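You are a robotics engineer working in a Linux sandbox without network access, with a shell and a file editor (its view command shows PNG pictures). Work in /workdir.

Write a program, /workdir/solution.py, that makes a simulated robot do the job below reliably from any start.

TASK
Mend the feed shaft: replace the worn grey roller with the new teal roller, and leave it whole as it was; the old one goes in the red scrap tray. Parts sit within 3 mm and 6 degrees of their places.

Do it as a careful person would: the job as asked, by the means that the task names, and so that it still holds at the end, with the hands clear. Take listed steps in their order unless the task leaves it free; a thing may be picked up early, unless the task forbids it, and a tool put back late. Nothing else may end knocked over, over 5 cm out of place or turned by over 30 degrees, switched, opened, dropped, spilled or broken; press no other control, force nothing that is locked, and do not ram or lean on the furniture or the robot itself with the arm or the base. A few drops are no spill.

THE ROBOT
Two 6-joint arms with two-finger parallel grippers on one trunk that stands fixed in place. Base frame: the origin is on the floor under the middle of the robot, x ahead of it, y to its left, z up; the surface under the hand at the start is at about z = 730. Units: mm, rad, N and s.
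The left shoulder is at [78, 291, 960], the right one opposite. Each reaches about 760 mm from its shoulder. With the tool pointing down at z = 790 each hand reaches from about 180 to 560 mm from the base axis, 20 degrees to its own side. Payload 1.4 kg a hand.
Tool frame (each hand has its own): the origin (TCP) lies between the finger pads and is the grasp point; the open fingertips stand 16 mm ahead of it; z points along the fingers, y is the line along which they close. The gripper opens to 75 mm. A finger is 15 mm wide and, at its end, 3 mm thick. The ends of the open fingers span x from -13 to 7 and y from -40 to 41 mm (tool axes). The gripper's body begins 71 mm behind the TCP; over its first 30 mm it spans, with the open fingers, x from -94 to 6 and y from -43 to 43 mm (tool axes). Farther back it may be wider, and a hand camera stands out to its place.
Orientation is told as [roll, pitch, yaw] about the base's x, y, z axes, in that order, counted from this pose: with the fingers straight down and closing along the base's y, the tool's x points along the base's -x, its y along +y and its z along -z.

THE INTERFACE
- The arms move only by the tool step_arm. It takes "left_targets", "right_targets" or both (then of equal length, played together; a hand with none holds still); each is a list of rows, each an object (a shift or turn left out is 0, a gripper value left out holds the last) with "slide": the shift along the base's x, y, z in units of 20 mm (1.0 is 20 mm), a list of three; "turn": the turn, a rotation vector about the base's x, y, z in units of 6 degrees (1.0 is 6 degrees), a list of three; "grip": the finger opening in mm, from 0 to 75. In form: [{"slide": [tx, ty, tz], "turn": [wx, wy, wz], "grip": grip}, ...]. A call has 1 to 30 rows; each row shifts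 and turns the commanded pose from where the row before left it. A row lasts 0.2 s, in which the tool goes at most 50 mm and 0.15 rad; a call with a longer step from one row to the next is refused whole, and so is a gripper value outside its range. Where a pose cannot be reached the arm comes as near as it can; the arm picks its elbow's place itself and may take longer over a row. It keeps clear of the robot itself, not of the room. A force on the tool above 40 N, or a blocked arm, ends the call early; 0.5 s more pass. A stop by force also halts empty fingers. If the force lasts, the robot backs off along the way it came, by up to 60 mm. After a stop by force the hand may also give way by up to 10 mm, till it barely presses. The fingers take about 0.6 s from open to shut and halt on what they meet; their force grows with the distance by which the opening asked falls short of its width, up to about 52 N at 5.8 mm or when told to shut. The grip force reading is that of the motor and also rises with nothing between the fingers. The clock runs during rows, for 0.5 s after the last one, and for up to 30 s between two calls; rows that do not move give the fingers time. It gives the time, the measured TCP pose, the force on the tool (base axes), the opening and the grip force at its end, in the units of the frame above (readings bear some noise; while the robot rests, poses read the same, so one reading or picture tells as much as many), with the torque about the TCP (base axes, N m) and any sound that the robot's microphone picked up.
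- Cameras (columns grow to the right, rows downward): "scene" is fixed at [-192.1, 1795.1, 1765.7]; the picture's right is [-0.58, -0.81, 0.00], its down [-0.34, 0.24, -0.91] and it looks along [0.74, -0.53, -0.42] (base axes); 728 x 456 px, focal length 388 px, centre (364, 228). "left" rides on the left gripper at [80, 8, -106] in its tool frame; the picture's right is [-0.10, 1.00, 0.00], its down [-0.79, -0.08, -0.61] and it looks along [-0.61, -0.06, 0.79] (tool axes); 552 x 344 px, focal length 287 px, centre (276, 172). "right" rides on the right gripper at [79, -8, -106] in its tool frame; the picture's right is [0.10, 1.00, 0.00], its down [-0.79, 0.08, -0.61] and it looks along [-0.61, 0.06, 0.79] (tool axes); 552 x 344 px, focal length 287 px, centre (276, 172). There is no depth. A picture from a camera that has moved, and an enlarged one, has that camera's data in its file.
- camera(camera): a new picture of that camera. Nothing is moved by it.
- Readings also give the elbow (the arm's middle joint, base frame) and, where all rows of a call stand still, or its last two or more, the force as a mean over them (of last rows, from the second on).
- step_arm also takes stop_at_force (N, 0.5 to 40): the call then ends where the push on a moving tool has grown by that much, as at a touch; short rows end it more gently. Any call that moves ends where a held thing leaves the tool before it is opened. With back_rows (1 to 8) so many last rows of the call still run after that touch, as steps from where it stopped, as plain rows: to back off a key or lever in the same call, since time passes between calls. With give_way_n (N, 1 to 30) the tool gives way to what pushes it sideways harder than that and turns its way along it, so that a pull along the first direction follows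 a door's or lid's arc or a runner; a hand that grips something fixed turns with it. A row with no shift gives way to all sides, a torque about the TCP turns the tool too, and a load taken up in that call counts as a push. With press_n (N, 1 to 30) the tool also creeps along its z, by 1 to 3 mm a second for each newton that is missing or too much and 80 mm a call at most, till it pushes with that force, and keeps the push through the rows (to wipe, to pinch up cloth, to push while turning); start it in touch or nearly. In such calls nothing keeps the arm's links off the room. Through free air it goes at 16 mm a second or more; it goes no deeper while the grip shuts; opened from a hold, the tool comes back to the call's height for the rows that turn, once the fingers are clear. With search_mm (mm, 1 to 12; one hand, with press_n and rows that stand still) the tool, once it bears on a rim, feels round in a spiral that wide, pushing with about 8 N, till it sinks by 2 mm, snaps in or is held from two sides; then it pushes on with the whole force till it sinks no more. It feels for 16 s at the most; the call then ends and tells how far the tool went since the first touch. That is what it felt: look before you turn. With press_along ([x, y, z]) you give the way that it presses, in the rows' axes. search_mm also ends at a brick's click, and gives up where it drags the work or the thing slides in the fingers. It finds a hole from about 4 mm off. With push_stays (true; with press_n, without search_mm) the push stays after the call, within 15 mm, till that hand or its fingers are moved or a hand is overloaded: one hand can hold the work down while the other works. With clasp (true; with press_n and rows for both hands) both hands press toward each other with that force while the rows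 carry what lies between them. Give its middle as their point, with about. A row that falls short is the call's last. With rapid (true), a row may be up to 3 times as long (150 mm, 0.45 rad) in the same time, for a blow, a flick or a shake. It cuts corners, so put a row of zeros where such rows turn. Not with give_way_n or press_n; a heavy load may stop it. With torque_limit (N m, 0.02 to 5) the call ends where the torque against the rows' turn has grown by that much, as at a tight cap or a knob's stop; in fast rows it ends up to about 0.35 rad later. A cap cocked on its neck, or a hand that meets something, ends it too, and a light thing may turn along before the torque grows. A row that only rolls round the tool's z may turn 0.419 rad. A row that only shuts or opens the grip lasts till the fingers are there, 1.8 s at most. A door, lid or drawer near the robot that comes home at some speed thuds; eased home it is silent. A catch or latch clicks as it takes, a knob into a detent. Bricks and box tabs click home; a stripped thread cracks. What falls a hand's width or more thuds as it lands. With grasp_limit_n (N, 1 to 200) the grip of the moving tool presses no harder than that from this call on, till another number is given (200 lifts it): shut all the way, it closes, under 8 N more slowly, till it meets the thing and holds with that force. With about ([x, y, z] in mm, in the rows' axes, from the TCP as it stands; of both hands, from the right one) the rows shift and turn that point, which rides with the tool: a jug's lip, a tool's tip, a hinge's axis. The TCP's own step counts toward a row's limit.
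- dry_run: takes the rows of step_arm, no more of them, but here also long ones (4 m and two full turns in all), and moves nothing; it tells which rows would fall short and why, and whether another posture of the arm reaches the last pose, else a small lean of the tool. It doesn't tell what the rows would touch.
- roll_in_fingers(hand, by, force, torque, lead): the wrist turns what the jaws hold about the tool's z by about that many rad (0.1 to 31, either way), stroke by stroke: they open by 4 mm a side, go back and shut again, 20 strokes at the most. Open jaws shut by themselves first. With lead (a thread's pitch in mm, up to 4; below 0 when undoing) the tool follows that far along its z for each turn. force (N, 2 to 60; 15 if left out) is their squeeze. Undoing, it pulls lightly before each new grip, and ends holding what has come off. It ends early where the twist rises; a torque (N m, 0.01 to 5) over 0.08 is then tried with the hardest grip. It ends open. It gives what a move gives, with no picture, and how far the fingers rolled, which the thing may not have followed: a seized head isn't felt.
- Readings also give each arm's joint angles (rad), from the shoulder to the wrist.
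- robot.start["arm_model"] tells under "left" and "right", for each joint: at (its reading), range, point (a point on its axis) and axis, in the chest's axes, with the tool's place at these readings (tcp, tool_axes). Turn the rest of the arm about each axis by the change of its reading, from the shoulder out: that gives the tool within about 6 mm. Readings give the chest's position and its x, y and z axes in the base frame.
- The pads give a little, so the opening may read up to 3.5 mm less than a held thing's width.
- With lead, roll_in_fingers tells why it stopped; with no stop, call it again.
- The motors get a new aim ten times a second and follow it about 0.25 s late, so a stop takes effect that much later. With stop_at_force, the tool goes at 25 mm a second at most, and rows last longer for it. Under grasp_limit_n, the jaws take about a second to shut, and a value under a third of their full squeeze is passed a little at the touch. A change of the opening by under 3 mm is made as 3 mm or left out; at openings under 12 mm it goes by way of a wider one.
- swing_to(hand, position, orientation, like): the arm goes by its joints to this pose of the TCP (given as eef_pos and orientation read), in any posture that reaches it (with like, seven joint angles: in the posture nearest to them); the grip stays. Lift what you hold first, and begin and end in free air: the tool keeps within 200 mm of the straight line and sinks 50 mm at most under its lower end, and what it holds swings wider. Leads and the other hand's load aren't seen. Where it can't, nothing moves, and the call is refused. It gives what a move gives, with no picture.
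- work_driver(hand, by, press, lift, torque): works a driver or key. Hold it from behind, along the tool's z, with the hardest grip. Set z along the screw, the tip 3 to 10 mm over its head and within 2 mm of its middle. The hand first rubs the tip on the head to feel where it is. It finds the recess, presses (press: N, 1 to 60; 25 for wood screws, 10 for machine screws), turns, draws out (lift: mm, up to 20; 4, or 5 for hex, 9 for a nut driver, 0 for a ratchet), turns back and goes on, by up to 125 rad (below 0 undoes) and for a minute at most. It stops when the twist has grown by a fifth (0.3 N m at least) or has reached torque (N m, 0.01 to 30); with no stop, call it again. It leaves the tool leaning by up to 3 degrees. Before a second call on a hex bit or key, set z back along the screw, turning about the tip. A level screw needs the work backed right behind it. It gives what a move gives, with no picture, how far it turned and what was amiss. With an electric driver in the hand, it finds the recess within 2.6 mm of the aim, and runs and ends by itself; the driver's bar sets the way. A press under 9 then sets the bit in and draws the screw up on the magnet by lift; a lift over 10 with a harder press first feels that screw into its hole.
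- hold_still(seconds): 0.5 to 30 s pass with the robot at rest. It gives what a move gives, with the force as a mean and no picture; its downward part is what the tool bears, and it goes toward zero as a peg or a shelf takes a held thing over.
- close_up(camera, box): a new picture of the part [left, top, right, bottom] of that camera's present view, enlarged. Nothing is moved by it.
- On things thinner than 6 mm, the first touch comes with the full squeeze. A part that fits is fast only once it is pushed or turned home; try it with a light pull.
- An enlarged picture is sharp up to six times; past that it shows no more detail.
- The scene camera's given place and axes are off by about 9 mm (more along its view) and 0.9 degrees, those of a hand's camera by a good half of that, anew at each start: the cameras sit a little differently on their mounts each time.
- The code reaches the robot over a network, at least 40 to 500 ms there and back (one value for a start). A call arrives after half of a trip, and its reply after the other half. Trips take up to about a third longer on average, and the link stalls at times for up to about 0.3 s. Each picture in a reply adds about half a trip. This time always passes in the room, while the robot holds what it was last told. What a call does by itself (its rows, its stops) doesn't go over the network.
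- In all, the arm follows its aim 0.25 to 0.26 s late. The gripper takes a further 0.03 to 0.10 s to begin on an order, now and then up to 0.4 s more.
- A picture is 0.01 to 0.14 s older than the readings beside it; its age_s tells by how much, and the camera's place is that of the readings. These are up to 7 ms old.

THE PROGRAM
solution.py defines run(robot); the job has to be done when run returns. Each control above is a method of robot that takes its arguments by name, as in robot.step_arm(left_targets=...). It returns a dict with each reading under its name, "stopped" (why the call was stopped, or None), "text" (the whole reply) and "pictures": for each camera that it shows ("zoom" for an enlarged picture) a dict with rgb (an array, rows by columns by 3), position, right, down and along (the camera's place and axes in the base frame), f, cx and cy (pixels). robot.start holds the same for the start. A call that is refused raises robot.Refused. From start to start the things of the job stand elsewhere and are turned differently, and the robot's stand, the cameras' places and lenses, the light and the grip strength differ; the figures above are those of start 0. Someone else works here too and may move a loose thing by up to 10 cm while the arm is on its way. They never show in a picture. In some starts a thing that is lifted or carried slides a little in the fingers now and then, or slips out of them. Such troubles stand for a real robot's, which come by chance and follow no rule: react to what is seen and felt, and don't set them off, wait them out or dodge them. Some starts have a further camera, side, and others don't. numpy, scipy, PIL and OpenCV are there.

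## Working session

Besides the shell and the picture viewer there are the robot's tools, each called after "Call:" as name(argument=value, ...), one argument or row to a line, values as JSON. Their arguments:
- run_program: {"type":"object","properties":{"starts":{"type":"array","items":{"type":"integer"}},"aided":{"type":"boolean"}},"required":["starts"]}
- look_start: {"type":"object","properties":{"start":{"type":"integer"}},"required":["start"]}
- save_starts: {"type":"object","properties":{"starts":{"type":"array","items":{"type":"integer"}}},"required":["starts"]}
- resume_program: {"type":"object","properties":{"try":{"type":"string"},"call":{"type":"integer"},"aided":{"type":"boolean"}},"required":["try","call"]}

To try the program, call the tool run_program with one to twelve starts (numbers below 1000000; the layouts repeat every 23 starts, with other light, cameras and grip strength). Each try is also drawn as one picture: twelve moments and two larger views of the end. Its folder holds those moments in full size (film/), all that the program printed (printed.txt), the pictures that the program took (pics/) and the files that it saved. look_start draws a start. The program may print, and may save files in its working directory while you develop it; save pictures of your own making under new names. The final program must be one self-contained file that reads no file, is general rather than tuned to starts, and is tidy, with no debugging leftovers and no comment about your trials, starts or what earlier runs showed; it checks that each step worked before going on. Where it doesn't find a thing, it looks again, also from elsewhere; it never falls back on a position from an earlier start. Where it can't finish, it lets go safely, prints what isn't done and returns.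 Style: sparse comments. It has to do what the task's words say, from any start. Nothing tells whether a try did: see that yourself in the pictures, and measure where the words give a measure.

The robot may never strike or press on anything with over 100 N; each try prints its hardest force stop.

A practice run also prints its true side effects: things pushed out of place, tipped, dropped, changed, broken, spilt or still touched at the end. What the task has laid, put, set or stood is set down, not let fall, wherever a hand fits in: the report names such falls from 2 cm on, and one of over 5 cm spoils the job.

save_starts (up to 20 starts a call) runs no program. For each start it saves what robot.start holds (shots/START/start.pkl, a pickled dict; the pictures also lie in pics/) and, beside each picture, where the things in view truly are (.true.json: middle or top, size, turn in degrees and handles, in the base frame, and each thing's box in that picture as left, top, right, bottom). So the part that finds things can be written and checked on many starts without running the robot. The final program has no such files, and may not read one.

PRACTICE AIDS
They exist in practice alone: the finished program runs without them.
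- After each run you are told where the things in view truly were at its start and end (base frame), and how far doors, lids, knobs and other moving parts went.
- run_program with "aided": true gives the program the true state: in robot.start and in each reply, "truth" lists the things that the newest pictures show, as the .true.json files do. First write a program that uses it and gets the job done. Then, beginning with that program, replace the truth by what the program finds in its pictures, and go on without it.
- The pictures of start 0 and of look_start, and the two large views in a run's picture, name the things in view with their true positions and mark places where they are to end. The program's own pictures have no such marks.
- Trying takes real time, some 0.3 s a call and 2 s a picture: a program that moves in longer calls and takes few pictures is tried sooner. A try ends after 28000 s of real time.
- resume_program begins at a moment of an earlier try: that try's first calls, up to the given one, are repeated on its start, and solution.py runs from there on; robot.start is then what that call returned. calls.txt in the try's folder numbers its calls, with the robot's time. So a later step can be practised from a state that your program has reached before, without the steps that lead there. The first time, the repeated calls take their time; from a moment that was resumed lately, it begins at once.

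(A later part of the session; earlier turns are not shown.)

```bash
cd /workdir; cat src/g_job.py
```

```text
class Job(Planner):
    def __init__(self, robot):
        super().__init__(robot)
        self.cap_fast, self.presses, self.watched = True, 0, False

    @staticmethod
    def fit_load(hand, view, start):
        """The load may slide between the pads; it is taken to have swung there only where that is plain."""
        spread = (3, 3, 0.001, 0.03 if hand.load.flatted else 0.001)
        steady = fit([view], hand.load.solids, start, spread)
        swung = fit([view], hand.load.solids, steady.pose, spread, hinge=hand.pose.R[:, 1])
        plain = norm(swung.pose.axis - steady.pose.axis) > rad(4) and swung.evidence > steady.evidence + 0.08 * steady.count
        return swung if plain else steady

    def see_load(self, hand):
        """Measures how the load sits in the fingers."""
        part, tool = hand.load, hand.pose
        view = hand.look((tool * hand.seen)(part.middle), 80)
        best, most = tool * hand.seen, 0
        for turn, reach in [(0, 5)] + [(turn, 20) for turn in range(-40, 41, 8)]:
            pose = tool * Pose(TIP / 2, spin([0, rad(turn), 0])) * Pose(-TIP / 2) * hand.seen
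            shifts = grid((reach, 0.7), (0.7, 0.7), (reach, 0.7)) @ tool.R.T
            found = self.fit_load(hand, view, pose + shifts[match(view, part.solids, pose, shifts).argmax()])
            moved = norm(found.pose(part.middle) - tool(hand.seen(part.middle)))
            evidence = found.evidence - found.count * (0.1 + moved / 100 + abs(turn) / 300)
            if evidence > most and (moved < 6 or colour_share(view, part.solids, found.pose)[0] > 0.5):
                best, most = found.pose, evidence
                if reach == 5 and found.quality > 0.55:
                    break
        hand.seen = hand.held = tool.inv * best

    def sight(self, hand, part):
        """Updates the pose of a loose part from close by, and tells whether it is still there."""
        place = self.places[part]
        view = hand.look(place(part.middle), 100)
        turn = 0.1 if part.flatted or abs(place.axis[2]) < 0.9 else 0.001
        found = track(view, part.solids, place, 22, (8, 1.5, 0.002, turn))
        if found and (part is not GEAR or norm(found.p - place.p) < 8):
            self.places[part] = found
        else:
            self.lose(part, (found or place)(part.middle))
        return part in self.places

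    def pick(self, hand, part, grasp):
        hand.grip(grasp.width + OPENING)
        hand.travel(self.places[part] * grasp.tool + 45 * UP)
        if not self.sight(hand, part):
            raise Trouble(f"the {part.name} isn't where it was")
        place = self.places[part]
        tool = place * grasp.tool
        self.lose(part, place(part.middle))
        hand.move(tool + 32 * UP, step=12)
        hand.approach(tool, 10 * UP)
        hand.close_on(part, place, grasp.width)
        hand.move(tool + 40 * UP, step=12)
        self.see_load(hand)

    def lower(self, hand, place, clearance):
        """Lowers the load from a clearance above the place, and lets go once it bears on something."""
        part, axes = hand.load, hand.carrying(place).R
        hand.travel(hand.carrying(place) + (clearance + 20) * UP)
        self.see_load(hand)
        if not stands(place):
            place = part.resting(part.foot(place), axes @ hand.held.R)
        hand.move(hand.carrying(place) + clearance * UP, step=5)
        if hand.touch_down(hand.carrying(place)) > 14:
            raise Trouble(f"something is in the way of the {part.name}")
        self.places[part] = Pose((hand.pose * hand.held).p, place.R)
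        hand.grip(hand.gap + OPENING)
        hand.move(hand.pose + 48 * UP, step=15)

    def set_down(self, hand, place):
        part = hand.load
        self.lower(hand, place, 12)
        if not (stands(place) and self.sight(hand, part)):
            self.lose(part, place(part.middle))
            self.find(part)

    def park(self, hand):
        part = hand.load
        for _, pitch in release_pitches(part, hand.held, True) + release_pitches(part, hand.held, False) + [(0, rad(25))]:
            for place in self.landings(hand, part, hand.held, hand.gap, pitch, self.spots(part)):
                return self.set_down(hand, place)
        raise Trouble(f"there is no room for the {part.name}")

    def fetch(self, part):
        """Picks a part up in a way that suits where it belongs, standing it elsewhere first if need be."""
        for _ in range(5):
            taker = self.taker(part, self.places[part], self.suiting(part))
            if taker:
                hand, grasp, self.places[part] = taker
                self.pick(hand, part, grasp)
                return hand
            hand, grasp, place = self.plan_relay(part)
            self.pick(hand, part, grasp)
            self.set_down(hand, place)
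        raise Trouble(f"the {part.name} can't be taken the right way round")

    def hold_stand(self, hand):
        """Brings the shut fingertips onto the stand's foot and returns their pose."""
        tool = self.holding_pose(hand)
        way = heading(bearing(tool.axis))
        hand.grip(0)
        hand.travel(tool + (90 * UP - 60 * way), alone=False)
        hand.approach(tool + 3 * UP, 8 * UP - 12 * way, 2)
        for force in (5, 15):
            hand.move(tool, push=-force * UP, step=5, learn=0)
        return tool

    def free_stand(self, hand, tool):
        way = heading(bearing(tool.axis))
        hand.move(tool + 3 * UP, step=5)
        hand.move(tool + (10 * UP - 15 * way), tool + (90 * UP - 90 * way))
        hand.grip(75)
        hand.withdraw()

    def pull_cap(self, hand, holding):
        tool = hand.pose
        for force in range(4, 56, 3):
            if force % 9 == 4 and hand.other.force[2] < 28:
                hand.other.move(holding, push=-(24 + force / 2) * UP, step=5, learn=0)
            hand.move(tool + force / 6 * UP, push=force * UP, step=3, learn=0, rest=2)
            if hand.pose.p[2] - tool.p[2] > 12:
                self.cap_fast = False
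                return
        raise Trouble("the cap doesn't come off")

    def take_off(self, part):
        """Lifts the topmost part off the shaft with the left hand."""
        hand, grasp = next(self.shaft_grasps(part, [self.left]), (None, None))
        if hand is None:
            raise Trouble("the shaft is out of reach")
        hand.grip(grasp.width + OPENING)
        tool = self.seat(part) * grasp.tool
        hand.travel(tool - 50 * heading(facing(tool)))
        self.sight_stand(hand)
        holding = self.hold_stand(hand.other) if part is CAP else None
        if holding:
            self.sight_stand(hand)
        tool = self.seat(part) * grasp.tool
        hand.approach(tool, -12 * heading(facing(tool)))
        hand.close_on(part, self.seat(part), grasp.width)
        self.stack.pop()
        if holding:
            self.pull_cap(hand, holding)
        else:
            hand.slide(hand.carrying(self.seat(part, SHAFT_TOP + 12)))
        hand.move(hand.carrying(self.seat(part, SHAFT_TOP + 35)), step=10)
        if holding:
            self.free_stand(hand.other, holding)
        return hand

    def scrap(self, hand):
        self.find_tray(hand)
        self.see_load(hand)
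        for _, pitch in release_pitches(WORN, hand.held, True) + release_pitches(WORN, hand.held, False):
            for place in self.landings(hand, WORN, hand.held, hand.gap, pitch, [self.tray]):
                self.lower(hand, place, 34)
                return self.find_tray(hand)
        raise Trouble("the tray is out of reach")

    @property
    def scrapped(self):
        return (WORN in self.places and self.tray is not None
                and norm((self.places[WORN](WORN.middle) - self.tray)[:2]) < 50)

    def load_on_stand(self, hand):
        return self.stand.inv * hand.pose * hand.held

    def correction(self, view, part, place):
        """What puts a camera right against the stand; the part at its place hides some of that."""
        view, shape = view.shifted(0 * UP), assembly(self.stack)
        view.blocks.append(ConvexHull(place(part.corners)).equations)
        found = fit([view], shape, hunt(view, shape, self.stand, 6), (2, 1, 0.004, 0.002), prior=self.stand)
        if found.quality < 0.3:
            raise Trouble("the shaft isn't where it was")
        return self.stand * found.pose.inv

    def gauge(self, hand):
        """Measures where the load is beside the shaft's tip, with both cameras."""
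        part, place = hand.load, hand.pose * hand.seen
        view = hand.look(place.p - 20 * UP, 150)
        correction = self.correction(view, part, place)
        place = correction * place
        if self.watched:
            side_view = hand.other.look(self.stand(75 * UP), 175)
            side_view.camera = self.correction(side_view, part, place) * side_view.camera
            place = cross_check(correction(view.camera.p), side_view, part, place)
        hand.held = Pose(hand.pose.inv(place.p), hand.seen.R)

    def align(self, hand, turn):
        part = hand.load
        hand.move(hand.carrying(self.seat(part, SHAFT_TOP + 14) * upright(0 * UP, turn)), step=5)
        self.see_load(hand)
        hand.move(hand.carrying(self.seat(part, SHAFT_TOP + 9) * upright(0 * UP, turn)), step=4)
        self.gauge(hand)
        for _ in range(4):
            hand.approach(hand.carrying(self.seat(part, SHAFT_TOP + 4) * upright(0 * UP, turn)), 8 * UP, tries=1)
            self.gauge(hand)
            off = self.load_on_stand(hand)
            if norm(off.p[:2]) < 1.7 and norm(off.axis[:2]) < 0.035:
                return

    def thread(self, hand):
        """Brings the load's bore over the shaft's tip and feels it on."""
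        part = hand.load
        for turn in (0, 0, 9, -9, 18, -18) if part.keyed else (0, 0, 0):
            self.align(hand, rad(turn))
            hand.feel_down(5, search_mm=3.5)
            if self.load_on_stand(hand).p[2] < SHAFT_TOP - 4:
                return
        raise Trouble(f"the {part.name} doesn't go onto the shaft")

    def leave_on_shaft(self, hand):
        """Lowers a threaded load to its seat, lets go and backs away."""
        part = hand.load
        self.cap_fast |= part is CAP and "snap" in hand.heard
        for attempt in range(4):
            depth = self.load_on_stand(hand).p[2] - part.seat
            if depth < 3:
                break
            if attempt:
                hand.rock(hand.pose + 2 * UP, UP, rad(3))
            hand.feel_down(5 + 2 * attempt, depth)
        self.stack.append(part)
        hand.grip(hand.gap + OPENING)
        hand.move(hand.pose + (3 * UP - 50 * heading(facing(hand.pose))), step=15)

    def put_on(self, hand):
        part = hand.load
        tools = [hand.carrying(self.seat(part, height)) for height in (SHAFT_TOP + 20, SHAFT_TOP, part.seat)]
        lookout = self.lookout(hand, tools, hand.gap + OPENING)
        self.watched = lookout is not None
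        if not self.watched and self.face(hand, self.stand(40 * UP)):
            self.sight_stand(hand)
        hand.travel(tools[0] + 8 * UP)
        if self.watched:
            hand.other.grip(75)
            hand.other.travel(lookout, alone=False)
            self.sight_stand(hand.other)
        self.thread(hand)
        self.leave_on_shaft(hand)
        if not self.seated(self.sight_stand(hand), part):
            self.lose(self.stack.pop(), self.stand.p)
            raise Trouble(f"the {part.name} isn't on its seat")

    def press_cap(self, hand):
        """Pushes on the cap with the shut fingertips till it snaps home."""
        yaw, top = hand.yaw_to(self.stand.p), (CAP.seat + CAP.length + 2) * UP
        pitch = next((pitch for pitch in rad([15, 22, 30]) if hand.arm.reaches(tip_at(self.stand(top + 50 * UP), yaw, pitch))),
                     rad(36))
        hand.travel(tip_at(self.stand(top + 25 * UP), yaw, pitch) - 25 * heading(yaw))
        hand.grip(0)
        self.sight_stand(hand)
        tool = tip_at(self.stand(top), yaw, pitch) - heading(yaw)
        hand.approach(tool + 3 * UP, 9 * UP)
        self.presses += 1
        for force in range(4, 50, 5):
            pushing = hand.move(tool - force / 8 * UP, push=-force * UP, step=3, learn=0, rest=2)
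            self.cap_fast = "snap" in hand.heard
            if self.cap_fast or not pushing or hand.pose.p[2] < tool.p[2] - 16:
                break
        hand.move(tool + 2 * UP, tool + 25 * UP, step=5)
        hand.grip(75)
        if not self.cap_fast:
            raise Trouble("the cap hasn't snapped home")

    def retreat(self, hand):
        """Gets the hand clear of whatever it was at; a load on the shaft stays there."""
        if hand.lost_load:
            self.lose(hand.load, hand.pose.p)
            hand.load = None
        if hand.load and norm(self.load_on_stand(hand).p[:2]) < 8 and self.load_on_stand(hand).p[2] < SHAFT_TOP - 3:
            self.leave_on_shaft(hand)
        tool = hand.pose
        if not hand.load and self.stand and norm((tool.p - self.stand.p)[:2]) < 45 and tool.p[2] < TABLE + 145:
            hand.move(tool + 4 * UP, tool + (10 * UP - 60 * unit(tool.axis * [1, 1, 0])), step=8, learn=0)
        hand.move(hand.pose + UP * max(TABLE + 185 - hand.pose.p[2], 0), step=15, learn=0)
        if not hand.load:
            hand.grip(75)

    def recover(self):
        for hand in self.hands:
            self.retreat(hand)
        if self.table:
            self.find_stand()
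            for hand in self.hands:
                if hand.load:
                    self.park(hand)

    def step(self):
        """Does the next thing, and tells whether the job is done."""
        if not self.table:
            self.survey()
        elif lost := [part for part in [WORN] + MENDED if self.is_lost(part)]:
            self.find(lost[0])
        elif WORN in self.stack[-1:]:
            self.scrap(self.take_off(WORN))
        elif WORN in self.stack:
            self.park(self.take_off(self.stack[-1]))
        elif not self.scrapped:
            self.scrap(self.fetch(WORN))
        elif self.stack != MENDED:
            self.put_on(self.fetch(MENDED[len(self.stack)]))
        elif not self.cap_fast and self.presses == 2:
            self.presses = 0
            self.park(self.take_off(CAP))
        elif not self.cap_fast:
            self.press_cap(self.left)
        else:
            return self.check()
        return False

    def check(self):
        """A last look at the shaft and the tray."""
        self.find_stand()
        tray = self.tray
        self.find_tray(self.left)
        if norm(self.tray - tray) > 15:
            self.lose(WORN, self.tray)
        return self.scrapped

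    def left_undone(self):
        if not self.scrapped:
            yield "the worn roller isn't in the scrap tray"
        for part in MENDED:
            if part not in self.stack:
                yield f"the {part.name} isn't on the shaft"
        if CAP in self.stack and not self.cap_fast:
            yield "the cap isn't pressed home"

    def work(self):
        troubled = False
        while self.setbacks < 12:
            try:
                if troubled:
                    self.recover()
                troubled = False
                if self.step():
                    return
            except Trouble as trouble:
                print("Setback:", trouble)
                self.setbacks += 1
                troubled = True

    def finish(self):
        """Puts down whatever is still held and takes the hands clear."""
        for action, hand in product((self.retreat, self.park, Hand.withdraw), self.hands):
            try:
                if hand.load or action != self.park:
                    action(hand)
            except Trouble as trouble:
                print("Setback:", trouble)


def run(robot):
    job = Job(robot)
    job.work()
    job.finish()
    undone = list(job.left_undone())
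    print("Not done: " + "; ".join(undone) if undone else "Done: the shaft is mended and the worn roller scrapped.")
```

```bash
cd /workdir; cat devlib.py exp_main.py; cat /tmp/ld.py; cat /tmp/ed.py; cat /tmp/pl.sh; nproc
```

```text
import pickle, time
np.set_printoptions(precision=2, suppress=True, linewidth=200)


def overlay(view, shape, pose, s=1, reach=2.5):
    im = cv2.resize((255 * (view.rgb[..., ::-1] / 255.) ** .7).astype('u1'), None, fx=s, fy=s, interpolation=cv2.INTER_CUBIC)
    P, T, _ = seen_edges(view, shape, pose, 3 * view.grain(pose.p))
    if len(P):
        q, n, w = view.edges(pose(P), T @ pose.R.T, reach); u = view.project(pose(P)); e = ((u - q) * n).sum(1)
        for a, b, c in zip(u, e, w):
            cv2.circle(im, tuple(np.round((a + .5) * s - .5).astype(int).tolist()), 1 if s > 1 else 0, (0, 255, 0) if abs(b) < 1 and c > .3 else (0, 0, 255), -1)
    return im


def sheet(ims, out, cols=3):
    h = max(i.shape[0] for i in ims); w = max(i.shape[1] for i in ims)
    M = np.zeros(((len(ims) + cols - 1) // cols * h, cols * w, 3), 'u1')
    for k, i in enumerate(ims):
        M[k // cols * h:k // cols * h + i.shape[0], k % cols * w:k % cols * w + i.shape[1]] = i
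    cv2.imwrite(out, M)


def ps(p):
    return '%s tilt %s%s yaw %.0f' % (p.p.round(1), np.degrees(p.axis[:2]).round(1), '' if p.axis[2] > .9 else ' z%.2f' % p.axis[2], np.degrees(p.yaw))


NC = [0]


class Done(BaseException):
    pass


PARTS = dict(WORN=WORN, NEW=NEW, SPACER=SPACER, FEED=FEED, GEAR=GEAR, CAP=CAP)


def dry(x):
    t = type(x).__name__
    if t == 'Pose': return ('@P', x.p, x.R)
    if t == 'Part': return ('@T', x.name)
    if t == 'Hand': return ('@H', x.side)
    if t == 'Solid': return ('@O', tuple(x))
    if t == 'TableMap': return ('@M', x.__dict__)
    if t == 'Shot': return ('@S', dry(list(x._replace(picture=dict(x.picture, rgb=None)))))
    if t == 'dict': return {dry(k): dry(v) for k, v in x.items()}
    if t in ('list', 'tuple', 'set'): return type(x)(dry(v) for v in x)
    return x


def wet(x, job=None):
    if type(x) is tuple and x and isinstance(x[0], str) and x[0][:1] == '@':
        if x[0] == '@P': return Pose(*x[1:])
        if x[0] == '@T': return next(p for p in PARTS.values() if p.name == x[1])
        if x[0] == '@H': return getattr(job, x[1])
        if x[0] == '@O': return Solid(*x[1])
        if x[0] == '@M': m = TableMap.__new__(TableMap); m.__dict__.update(x[1]); return m
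        if x[0] == '@S':
            s = Shot(*wet(x[1])); s.picture['rgb'] = np.zeros((344, 552, 3), 'u1'); return s
    if type(x) is dict: return {wet(k, job): wet(v, job) for k, v in x.items()}
    if type(x) in (list, tuple, set): return type(x)(wet(v, job) for v in x)
    return x


def state_of(c):
    return [dry({k: v for k, v in o.__dict__.items() if k not in ('robot', 'arm')}) for o in (c, c.left, c.right)]


class Spy:
    """Records every reply and state. past=(run, n): starts from that run's state after call n; robot None: replays the rest."""
    def __init__(s, robot, past=None):
        s.robot, s.states, s.past = robot, {}, []
        s.Refused = getattr(robot, 'Refused', KeyError)
        if past:
            old = pickle.load(open('/workdir/' + past[0] + '/rec.pkl', 'rb')); n = past[1]
            s.log = old[:n + 1]; s.start = s.thaw(old[0][2]); NC[0] = n
            if robot is None: s.past = old[n + 1:]
            s.job = c = Job(s); s.last = s.thaw(old[n][2])
            if n:
                s.states = {k: v for k, v in pickle.load(open('/workdir/' + past[0] + '/states.pkl', 'rb'))[0].items() if k <= n}
                for o, d in zip((c, c.left, c.right), s.states[n]): o.__dict__.update(wet(d, c))
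        else:
            s.last = s.start = robot.start; s.log = [('start', {}, s.freeze(s.start))]; NC[0] = 0
            s.job = Job(s)

    def freeze(s, r):
        return dict(r, pictures={k: dict(p, rgb=cv2.imencode('.png', p['rgb'])[1].tobytes()) for k, p in r.get('pictures', {}).items()})

    def thaw(s, r):
        return dict(r, pictures={k: dict(p, rgb=cv2.imdecode(np.frombuffer(p['rgb'], 'u1'), 1)) for k, p in r.get('pictures', {}).items()})

    def mark(s):
        s.states[NC[0]] = state_of(s.job)

    def save(s):
        pickle.dump(s.log, open('rec.pkl', 'wb'))
        pickle.dump((s.states, [(n, [(v, dry(c), b) for v, c, b in vs], dry(shape), dry(r.pose), r.quality, r.share)
                                for n, vs, shape, r in FITS if not callable(shape)]), open('states.pkl', 'wb'))

    def __getattr__(s, name):
        def call(**kw):
            while s.past and name in ('camera', 'close_up') and s.past[0][0] == 'step_arm':
                s.log.append(s.past.pop(0)); NC[0] += 1; print('  (replay skips a move)')
            if s.past and name == 'step_arm' and s.past[0][0] != name:
                print('  (replay drops a move)'); return s.thaw([x for x in s.log if x[0] == name][-1][2])
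            if s.past:
                item = s.past.pop(0); r = s.thaw(item[2])
            elif s.robot is None:
                raise Done()
            else:
                r = getattr(s.robot, name)(**kw); item = (name, kw, s.freeze(r))
            s.log.append(item); NC[0] += 1; s.last = r
            for p in r.get('pictures', {}).values(): p['call'] = NC[0]
            ex = [l for l in r['text'].split('\n') if l and not l.startswith(('left_', 'right_', 'time_s', 'chest', 'left joints', 'right joints', 'head pan', 'stops so far'))]
            if name not in ('camera', 'close_up') and (ex or r['stopped']):
                print('  !', NC[0], str(r['stopped'])[:18] if 'as was asked' in str(r['stopped']) else ' | '.join(ex).replace('; the commanded pose is now the measured one', '')[:220], [e for e in ex if 'heard' in e] if 'as was asked' in str(r['stopped']) else '')
            return r
        return call


def marking(cls, *names):
    for name in names:
        def wrapped(s, *a, _f=getattr(cls, name), **k):
            try: return _f(s, *a, **k)
            finally: (s if isinstance(s, Hand) else s.left).robot.mark()
        setattr(cls, name, wrapped)


marking(Hand, 'move', 'grip', 'close_on', 'feel_down', 'shoot')
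_view_init = View.__init__


def view_init(s, picture, *a):
    _view_init(s, picture, *a); s.call = picture.get('call')


View.__init__ = view_init


def recorded(body, past=None):
    def run(robot):
        spy = Spy(robot, past); t = time.process_time()
        try:
            body(spy.job)
        except (Done, Trouble) as e:
            import traceback; say('END', repr(e), [f.name for f in traceback.extract_tb(e.__traceback__) if f.name != 'wrapped'][2:])
        finally:
            spy.save(); say('cpu %.0f MB %d' % (time.process_time() - t, __import__('resource').getrusage(0).ru_maxrss / 1024))
    return run


QUIET = [False]


def say(*a):
    if not QUIET[0]: print('[%d]' % NC[0], *a)


def truth(robot, *names):
    return [(t['name'][-9:], t.get('centre'), t.get('yaw'), t.get('tilt')) for t in robot.last.get('truth', []) if any(n in t['name'] for n in names)]




def show(x):
    if isinstance(x, Pose): return '<' + ps(x) + '>'
    if isinstance(x, Hand): return x.side[0].upper()
    if isinstance(x, Part): return x.name.split()[-2 if 'roller' in x.name else -1]
    if isinstance(x, Grasp): return 'G(yaw %.0f pitch %.0f)' % (np.degrees(facing(x.tool)), np.degrees(np.arccos(-x.tool.axis[2])))
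    if isinstance(x, float): return '%.1f' % x
    if isinstance(x, (View, list, tuple)): return type(x).__name__
    return str(x)


FITS = []


def trace(cls, *names, enter=False):
    for name in names:
        def wrapped(s, *a, _f=getattr(cls, name), _n=name, **k):
            if enter: s.left.robot.mark(); say(_n, *map(show, a))
            n = len(FITS); r = _f(s, *a, **k)
            (s if isinstance(s, Hand) else s.left).robot.mark()
            h = next((x for x in (s,) + a if isinstance(x, Hand)), None)
            part = next((x for x in a if isinstance(x, Part)), None)
            if _n in ('gauge', 'feel_down'): c = h.robot.job; x = show(c.load_on_stand(h))
            elif _n in ('sight', 'inspect'): x = show(s.places.get(part, a[1] if _n == 'inspect' else None))
            elif _n in ('survey', 'find_stand'): x = '%s %s %d' % (show(s.stand), s.tray, len(s.stack))
            elif _n == 'find_tray': x = s.tray
            elif _n == 'see_load': x = show(h.held.inv)
            else: x = ''
            if not enter: say('  ', _n, '' if r is None or isinstance(r, View) else show(r), x, 'q', np.array([f[3].quality for f in FITS[n:]][-3:]), *(['F', h.force.round(0), 'gap', h.gap] if h else []))
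            return r
        setattr(cls, name, wrapped)


_fit = fit


def fit(views, shape, *a, **k):
    r = _fit(views, shape, *a, **k); FITS.append((NC[0], [(v.call, v.camera, list(v.blocks)) for v in views], shape, r)); return r
trace(Job, 'pick', 'set_down', 'take_off', 'scrap', 'put_on', 'press_cap', 'find', 'recover', 'check', enter=True)
trace(Job, 'see_load', 'sight', 'inspect', 'sight_stand', 'gauge', 'pull_cap', 'hold_stand', 'find_tray', 'seated', 'survey', 'find_stand')
trace(Hand, 'touch_down', 'close_on', 'feel_down')


def body(c):
    c.work(); c.finish(); say('undone', list(c.left_undone()), 'setbacks', c.setbacks)


run = recorded(body)
import sys,pickle,numpy as np,cv2
sys.path.insert(0,'/workdir'); import rp
G=rp.namespace(); globals().update({k:v for k,v in G.items() if not k.startswith('__')})
fit=G['_fit']
_c={}
def load(run):
    if run not in _c:
        if len(_c)>1: _c.clear()
        st=pickle.load(open('/workdir/runs/'+run+'/states.pkl','rb')); _c[run]=(pickle.load(open('/workdir/runs/'+run+'/rec.pkl','rb')),st[0],st[1])
    return _c[run]
def views_at(run,call,k=0):
    log,states,fits=load(run); n,vs,shape,pose,q,share=[f for f in fits if f[0]==call][k]
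    return [View(rp.picture(G,log,c),wet(cam),list(b)) for c,cam,b in vs],wet(shape),wet(pose)
def job_at(run,n):
    log,states,fits=load(run); n=max(k for k in states if k<=n)
    class R: start=log[0][2]; Refused=KeyError; mark=staticmethod(lambda:None)
    c=Job(R)
    for o,d in zip((c,c.left,c.right),states[n]): o.__dict__.update(wet(d,c))
    return c
def view_of(run,call):
    log=load(run)[0]; c=job_at(run,call); h=getattr(c,log[call][1]['camera'])
    return h.view(h.framed(rp.picture(G,log,call)))
import re
RUNS=['041_start%d'%s for s in (2,3,5,9,10,12,13,18)]
def events(run,name):
    return [(int(m.group(1)),l.strip()) for l in open('/workdir/runs/'+run+'/printed.txt') if (m:=re.match(r'\[(\d+)\] +'+name+r'\b',l))]
def replayer(run,n):
    """job in its state after call n, whose picture calls return the following recorded pictures"""
    log=load(run)[0]; c=job_at(run,n); pos=[n]
    def nxt(**k):
        pos[0]+=1
        while log[pos[0]][0]=='step_arm': pos[0]+=1
        return {'pictures':{list(log[pos[0]][2]['pictures'])[0]:rp.picture(G,log,pos[0])}}
    class R: camera=close_up=staticmethod(nxt); mark=staticmethod(lambda:None)
    for h in c.hands:
        h.robot=R; h.note([r for nm,k,r in log[:n+1] if nm=='step_arm'][-1])
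    R.job=c; G['FITS'].clear(); G['QUIET'][0]=True
    return c
def label(im,t,x=1):
    m=int(im.shape[1]*(1-x)/2); im=im[:,m:im.shape[1]-m].copy(); cv2.putText(im,t,(3,14),0,.5,(0,255,255)); return im
def last_fit(k=-1):
    n,vs,shape,r=G['FITS'][k]; return vs,shape,r
def edit(path, *pairs):
    path='/workdir/'+path; s=open(path).read()
    for a,b in pairs:
        assert s.count(a)==1,(path,a,s.count(a)); s=s.replace(a,b)
    open(path,'w').write(s)
def between(path,a,b,new):
    path='/workdir/'+path; s=open(path).read(); i=s.index(a); j=s.index(b,i) if b else len(s); open(path,'w').write(s[:i]+new+s[j:])
#!/bin/bash
# pl.sh RUN from to
grep -vE '^  ! [0-9]+ stops so far[^|]*$' /workdir/runs/$1/printed.txt | sed -E 's/ *\| stops so far: [0-9]+, the hardest at [0-9]+ N//; s/stops so far: [0-9]+, the hardest at [0-9]+ N \| //; s/  +/ /g' | awk -v a=${2:-0} -v b=${3:-9999} '{ if (match($0,/[0-9]+/) && ($0 ~ /^\[/ || $0 ~ /^ !/)) n=substr($0,RSTART,RLENGTH)+0; if (n>=a && n<=b) print }' | cut -c1-170
2
```

```bash
cd /workdir; cat fake.py; cat /tmp/fk.sh; cat /tmp/tg.py; ls runs | tail -30
```

```text
"""fake.py layouts... [drop=PART] [seed=N] [v]: kinematic stand-in with perfect sight, to check the planning."""
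import sys,pickle,time
exec(open('/workdir/lib.py').read())
np.set_printoptions(precision=1,suppress=True,linewidth=200)
START=pickle.load(open('/workdir/shots/0/start.pkl','rb'))
LAY={0:(500,103,-129,428,-133,-110,490,319,-73,407,-167,-85,0),1:(480,20,-81,491,-262,-4,521,194,-125,546,-271,-97,0),2:(419,-61,-51,602,-52,120,302,103,-43,614,-139,-32,43),
3:(466,-89,-143,435,-288,-26,541,163,-92,465,-308,-84,0),4:(465,207,-98,440,-126,-48,491,363,-97,459,-33,-91,0),5:(464,80,-99,591,-199,153,513,288,-78,490,-129,-80,0),
6:(513,86,-44,388,-211,-142,440,284,-126,426,-188,-72,0),7:(526,65,-85,446,-215,74,453,281,-117,457,-127,-93,0),8:(479,37,-136,434,-271,71,546,205,-114,505,-227,-105,0),
9:(442,64,-77,645,-122,156,304,193,-33,610,-150,-45,45),10:(547,94,-133,529,-225,-28,498,243,-87,509,-136,-82,0),11:(464,1,-98,399,-255,-8,396,152,-112,383,-231,-76,7),
12:(472,-76,-124,545,-277,-154,465,127,-94,447,-287,-63,0),13:(440,51,-12,624,-154,-153,285,161,-50,601,-194,-48,44),14:(473,148,-91,398,-24,161,422,336,-95,380,-96,-73,-5),
15:(470,191,-55,450,-90,39,521,351,-72,502,-15,-82,0),16:(472,-8,-82,430,-259,179,457,166,-78,508,-277,-78,0),17:(478,63,-108,393,-240,-47,479,259,-87,408,-147,-96,10),
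18:(434,35,-86,400,-174,-173,613,128,-145,336,-149,-148,-40),19:(478,106,-153,494,-103,-151,579,323,-67,533,-147,-102,0)}
def layout(n):
    if n in LAY: return LAY[n]
    g=np.random.default_rng(n); th=g.choice([0,0,0,43,-43])+g.uniform(-7,7); F=upright([0,0,0],rad(th))
    s=np.array([g.uniform(460,550),g.uniform(-90,210),0]) if abs(th)<20 else np.array([g.uniform(415,450),g.uniform(-70,70),0])
    t=s+F([g.uniform(-80,80),g.uniform(150,250),0]); b=s+F([g.uniform(-90,60),-g.uniform(190,280),0]); r=b+F([g.uniform(-60,60),g.uniform(-80,80),0])
    return (*s[:2],th-90+g.uniform(-60,50),*r[:2],g.uniform(-180,180),*t[:2],th-90+g.uniform(-30,30),*b[:2],th-90,th)
class Refused(Exception): pass
class World:
    Refused=Refused
    def __init__(s,n,opt):
        L=layout(n); s.start=START; s.opt=opt; s.g=np.random.default_rng(n+100*int(opt.get('seed',0))); s.notes=[]; s.calls=0; s.t=0; s.picks=0
        s.stand=upright([L[0],L[1],TABLE],rad(L[2]-90)); s.tray=upright([L[6],L[7],TABLE],rad(L[8])); s.board=upright([L[9],L[10],TABLE],rad(L[11])); s.frame=upright(s.stand.p,rad(L[12]))
        s.at={p:s.stand*Pose(UP*p.seat) for p in [WORN]+MENDED[1:]}; s.at[NEW]=upright([L[3],L[4],TABLE+9],rad(L[5]-90))
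        if n in (5,12): s.at[NEW]=NEW.resting(np.r_[L[3:5],TABLE],spin(np.cross(UP,unit(np.r_[L[3:5],TABLE]-s.board.p))*rad(30 if n==5 else 42))@s.at[NEW].R)
        s.h={}; s.leaf=96 if n in (11,14) or n>20 and n%4==0 else 160; s.edge=-105 if abs(L[12])>20 else -160
    def note(s,*a):
        m=' '.join(map(str,a))+' @'+s.where()
        if m not in s.notes: s.notes.append(m)
        if 'v' in s.opt: print('   !',m)
    def where(s):
        f=sys._getframe(); o=[]
        while f:
            if f.f_code.co_name in 'pick lower take_off put_on press_cap face hold_stand free_stand withdraw retreat'.split(): o.append(f.f_code.co_name)
            f=f.f_back
        return '<'.join(o)
    def solid(s,P):
        f=s.frame.inv(P); t=s.tray.inv(P); b=s.board.inv(P); a=norm((P-s.stand.p)[:,:2]); z=f[:,2]
        m=np.abs(t[:,:2]).max(1)
        return dict(leaflet=(abs(f[:,1])<210)&(f[:,0]>s.leaf+z*.5)&(f[:,0]<290)&(z<266),table=z<-3,tray=(m<61)&(m>55)&(z<32),
                    board=(abs(b[:,0])<100)&(abs(b[:,1])<80)&(z<6),stand=(a<44)&(z<12)|(a<4)&(z<116))
    def floor(s,p): 
        return TABLE+(9 if (np.abs(s.board.inv(p)[:2])<[100,80]).all() else 4 if np.abs(s.tray.inv(p)[:2]).max()<58 else 0)
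    def settle(s,part):
        p=s.at[part]; m=p(part.middle); f=np.r_[m[:2],s.floor(m)]
        if norm((p.p-s.stand.p)[:2])<6 and p.axis[2]>.98: s.at[part]=s.stand*Pose(UP*part.seat); return
        if p(part.corners)[:,2].min()-f[2]>10: s.note('dropped',part.name)
        if abs(p.axis[2])>np.cos(rad(27 if part is not GEAR else 60)): R=swing(p.axis*np.sign(p.axis[2]),UP)@p.R
        else: R=swing(p.axis,unit(p.axis*[1,1,0]))@p.R
        if part.flatted and abs(R[2,2])<.5: R=spin(R[:,2]*0)@max((spin(R[:,2]*a)@R for a in rad(np.arange(0,360,3))),key=lambda Q:Q[2,0]*np.sign(R[2,0]+.6))
        s.at[part]=part.resting(f,R)
    def step_arm(s,left_targets=None,right_targets=None,**o):
        side='left' if left_targets else 'right'; H=getattr(s.job,side); S=s.h.setdefault(side,dict(pose=H.read,gap=75,load=None)); text='';stopped=None; s.calls+=1; s.t+=.7
        for k,row in enumerate(left_targets or right_targets):
            s.t+=.2; p=S['pose']
            if 'grip' in row:
                if row['grip']>0:
                    S['gap']=row['grip']
                    if S['load']: s.settle(S['load']); S['load']=None
                else:
                    S['gap']=0
                    for part,pl in s.at.items():
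                        if norm(pl(part.middle)-p([0,0,10]))<19 and (part is H_wants[0]):
                            S.update(load=part,held=p.inv*pl,gap=np.ptp(pl(part.corners)@p.R[:,1])-1); s.picks+=1
            if 'slide' in row:
                new=Pose(p.p+20*np.array(row['slide']),spin(np.array(row['turn'])*rad(6))@p.R); q,miss=H.arm.inverse(new); w=new.p-210*new.axis
                if miss>1.5 or H.arm.meets_body(new,-12): s.note('short',side,'miss %.0f'%miss,w.round()); text='out of reach'; break
                if S['load'] and 'stop_at_force' in o and (new*S['held'])(S['load'].corners)[:,2].min()<s.floor(new.p)-.5: stopped='force'; break
                S['pose']=p=new; S['q']=q; P=p(gripper_points(round(S['gap'])))
                if S['load']: P=np.vstack([P,(p*S['held'])(S['load'].corners)+3*UP])
                for name,hit in s.solid(P).items():
                    if hit.any() and 'stand' not in (name*(S['gap']==0 or bool(S['load']))): s.note('HIT',name,side)
                for part,pl in s.at.items():
                    l=pl.inv(P)
                    if part is not S['load'] and not any(T['load'] is part for T in s.h.values()) and ((norm(l[:,:2])<min(part.body.radius,part.body.flat)-1)&(l[:,2]>1)&(l[:,2]<part.body.high-1)).any() and 'press_cap' not in s.where(): s.note('HIT',part.name,side)
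                O=H.other; d=KDTree(O.read(gripper_points(round(O.gap)))).query(P)[0].min()
                if d<8 and 'take_off' not in s.where(): s.note('HIT other hand')
                A=lambda h,t:np.linspace(t.p-120*t.axis,t.p-250*t.axis,6)
                if norm(A(H,p)[:,None]-A(O,O.read)).min()<110: s.note('wrists near')
            if 'press_n' in o and S['load']: S['pose']=p-UP*min(80,(p*S['held']).p[2]-TABLE-S['load'].seat)
            if S['load']: s.at[S['load']]=S['pose']*S['held']
        if S['load'] and S['load'].name.startswith(s.opt.get('drop','#')) and s.at[S['load']].p[2]>TABLE+135 and (S['load'] is NEW or s.g.random()<.3):
            part=S['load']; s.opt=dict(s.opt,drop='#'); S.update(load=None,gap=0)
            while True:
                f=s.frame([s.g.uniform(s.edge+20,70),s.g.uniform(-220,220),0])
                if norm(f-s.stand.p)>70 and all(norm((f-x.p)[:2])>45 for x in s.at.values()) and norm(f-s.tray.p)>100: break
            R=part.rests(); R=R[s.g.integers(len(R))] if s.g.random()<.7 else R[s.g.integers(2)]
            s.at[part]=part.resting(np.r_[f[:2],s.floor(f)],R); s.note('(slip)',part.name,s.at[part].p.round(),s.at[part].axis)
        if 'press_cap' in s.where(): text+='heard: snap'
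        r=dict(text=text,stopped=stopped)
        for h in s.job.hands:
            T=s.h.setdefault(h.side,dict(pose=h.read,gap=75,load=None)); q=np.zeros(7); q[JOINTS]=T.get('q',h.q)
            r.update({h.side+'_'+k:v for k,v in dict(eef_pos=T['pose'].p,orientation=Rotation.from_matrix(T['pose'].R@attitude(0,0).T).as_euler('xyz'),finger_gap=T['gap'],finger_force=0,ft_force=[0,0,0]).items()}); r[h.side+'_joint angles']=q
        return r
H_wants=[None]
_c=Hand.close_on
def close_on(h,part,*a): H_wants[0]=part; _c(h,part,*a); H_wants[0]=None
Hand.close_on=close_on
_aim=Hand.aim; Hand.aim=lambda h,g,push=0:_aim(h,g+(np.array(push)[2]>10)*20*UP if np.ndim(push) else g)
def fake_shoot(h,point=None,span=None):
    h.robot.t+=.5; P=dict(START['pictures'][h.side]); r=Hand(h.robot,h.side) if not hasattr(h,'cam') else None
    if r: r.other=h.other; h.cam=r.framed(P).camera
    return Shot(P,h.cam,h.read,h.q,h.gap,(h.other.read,h.other.q,h.other.gap))
Hand.shoot=fake_shoot
class Fake(Job):
    def survey(s):
        W=s.W; s.scan(); s.stand=W.stand; s.tray=W.tray.p+4*UP; m=s.table=TableMap.__new__(TableMap); m.centre=s.stand.p
        shape=[2*r//m.STEP+1 for r in m.REACH]; C=grid(*[(r,m.STEP) for r in m.REACH],(0,1))+s.stand.p+5*UP; so=W.solid(C); f=W.frame.inv(C)
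        free=~so['leaflet']&~so['board']&(np.abs(W.tray.inv(C)[:,:2]).max(1)>68)&(f[:,0]>W.edge)&(C[:,0]>230)&(abs(f[:,1])<430)&(f[:,0]<np.where(abs(f[:,1])<260,W.leaf,250))
        m.room=m.STEP*inside(free.reshape(shape)); m.board=m.STEP*inside(so['board'].reshape(shape))
    def sight_stand(s,hand):
        v=hand.look()
        if hand.load: v.blocks.append(ConvexHull((hand.pose*hand.held)(hand.load.corners)).equations)
        a=seen_edges(v,STAND,s.stand,2)[2]; b=seen_edges(v,assembly(s.stack),s.stand,2)[2]
        if a<.35 or b<.45: s.W.note('stand poorly seen %.2f %.2f'%(a,b))
    def seated(s,view,part): return norm(s.W.at[part].p-s.seat(part).p)<4
    def see_load(s,hand): hand.held=s.W.h[hand.side]['held']
    def gauge(s,hand):
        if not s.watched: s.W.note('unwatched',hand.load.name)
        else:
            a=seen_edges(hand.other.look(),hand.load.solids,hand.pose*hand.held,2)[2]
            if a<.05: s.W.note('load poorly seen %.1f'%a,hand.load.name)
    def sight(s,hand,part):
        p=s.W.at[part]; a=seen_edges(hand.look(),part.solids,p,2)[2]
        if a<.5: s.W.note('part poorly seen %.1f'%a,part.name)
        if norm(p(part.middle)-s.places[part](part.middle))>20 or abs(p.axis@s.places[part].axis)<.95: s.lose(part,p(part.middle)); return False
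        s.places[part]=Pose(p.p,s.places[part].R) if p.axis@s.places[part].axis>.99 else s.places[part]; return True
    def find(s,part):
        p=s.W.at[part]; n=0; point=p(part.middle)
        for hand in sorted(s.hands,key=lambda hand:norm(hand.shoulder-point)):
            for turn in (-30,30):
                if n<2 and s.face(hand,point,turn): n+=s.past_stand(hand.look()).shows(point[None])[0]
        if n<2: s.W.note('views',n,part.name); raise Trouble('not found')
        s.places[part]=p*Pose(UP*part.length,spin([np.pi,0,0])) if part.reversible and p.axis[2]<-.5 else p; s.W.at[part]=s.places[part]
    def find_tray(s,hand):
        if not s.face(hand,s.tray,distance=380): raise Trouble('tray view')
        if hand.look().shows(s.W.tray(grid((60,60),(60,60),(0,1))+32*UP)).sum()<7: s.W.note('tray poorly seen')
    def find_stand(s):
        for turn in (25,-25):
            if not s.face(s.left,s.stand(70*UP),turn,290): s.W.note('no stand view')
    def set_down(s,hand,place):
        t=hand.carrying(place)
        if 'v' in s.W.opt and s.W.opt['drop']=='#': print('   down',place.p,place.axis,'pitch %.0f facing %.0f'%tuple(np.degrees([np.arcsin(-t.R[2,0]),facing(t)])))
        super().set_down(hand,place)
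    def pick(s,hand,part,g):
        if 'v' in s.W.opt and s.W.opt['drop']=='#' and part not in s.stack: print('pick',hand.side,part.name,s.places[part].p,s.places[part].axis,'yaw %.0f pitch %.0f facing %.0f strain %.0f'%tuple(np.degrees([s.places[part].yaw,np.arcsin((s.places[part]*g.tool).R[2,0]*-1),facing(s.places[part]*g.tool),strain(hand,s.places[part]*g.tool)])))
        if not part.keyed and stands(s.places[part]): s.W.at[part]=Pose(s.W.at[part].p,s.places[part].R)
        super().pick(hand,part,g)
        if s.W.picks>int(s.W.opt.get('max',18)): s.setbacks=99; raise Trouble('too many')
def one(n,opt):
    W=World(n,opt); j=W.job=Fake(W); j.W=W; t=time.time()
    global print
    P=print; print=lambda *a:W.notes.append(' '.join(map(str,a))) if a[0]=='Setback:' and 'v' not in opt else P(*a)
    try: j.work(); j.finish()
    finally: print=P
    from collections import Counter
    P(n,'UNDONE' if list(j.left_undone()) else 'ok','picks',W.picks,'calls',W.calls,'t %.0f cpu %.0f'%(W.t,time.time()-t),'; '.join(k+'*%d'%c*(c>1) for k,c in Counter(W.notes).items())[:600],flush=True)
if __name__=='__main__':
    opt=dict((a+'=').split('=')[:2] for a in sys.argv[1:] if not a[0].isdigit())
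    for a in sys.argv[1:]:
        if a[0].isdigit():
            b=a.split('-')
            for n in range(int(b[0]),int(b[-1])+1): one(n,opt)
#!/bin/bash
# fk.sh A B opts : two ranges in parallel
cd /workdir; export OMP_NUM_THREADS=1 OPENBLAS_NUM_THREADS=1; a=$1; b=$2; shift; shift
python3 fake.py $a "$@" > /tmp/f1.txt 2>&1 & python3 fake.py $b "$@" > /tmp/f2.txt 2>&1; wait; cat /tmp/f1.txt /tmp/f2.txt
exec(open('/tmp/ld.py').read())
ims=[]; D={}
for run in RUNS:
    log=load(run)[0]
    for n,l in events(run,'gauge'):
        if run[9:]=='9' and n>450: continue
        k=2 if log[n-1][0]=='close_up' and log[n-1][1]['camera']!=log[n][1]['camera'] else 1
        c=replayer(run,n-k); h=c.left if c.left.load else c.right; part=h.load
        try: c.gauge(h)
        except Trouble: print('trouble',run,n); continue
        new=c.load_on_stand(h); old=job_at(run,n); old=old.load_on_stand(getattr(old,h.side))
        vs,shape,r=last_fit(); v0,_,one=last_fit(-2); P=h.pose*h.held; ray=unit(P.p-v0[0][1].p)
        v=View(rp.picture(G,log,vs[-1][0]),vs[-1][1],vs[-1][2]); depth=(P.p-one.pose.p)[:2]@ray[:2]/(ray[:2]@ray[:2])
        D.setdefault(part.name,[]).append((run[9:],round(depth,1),round(2*(r.pose.p-P.p)[2],1)))
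        if norm((new.p-old.p)[:2])>1.5 and part is not CAP or r.quality<0.5 or one.quality<0.5:
            print(run[4:],n,part.name[:6],old.p.round(1),new.p.round(1),'q %.2f q1 %.2f n%d'%(one.quality,r.quality,r.count))
            ims.append(np.vstack([label(overlay(v,shape,r.pose)[200:],'%s %d'%(run[9:],n),.35),label(overlay(View(rp.picture(G,log,v0[0][0]),v0[0][1],v0[0][2]),shape,one.pose)[150:],'',.35)]))
for k,x in D.items(): print(k,' '.join('%s:%s/%s'%a for a in x))
sheet([cv2.resize(i,None,fx=1.3,fy=1.3) for i in ims],'/workdir/v/a.png',7)
021_start0
021_start4
022_start0
023_start0
024_start0
025_start0
026_start0
027_start0
028_start0
029_start0
030_start0
031_start0
032_start1
033_start1
034_start1
035_start1
036_start1
037_start0
037_start2
038_start2
039_start2
040_start2
041_start10
041_start12
041_start13
041_start18
041_start2
041_start3
041_start5
041_start9
```

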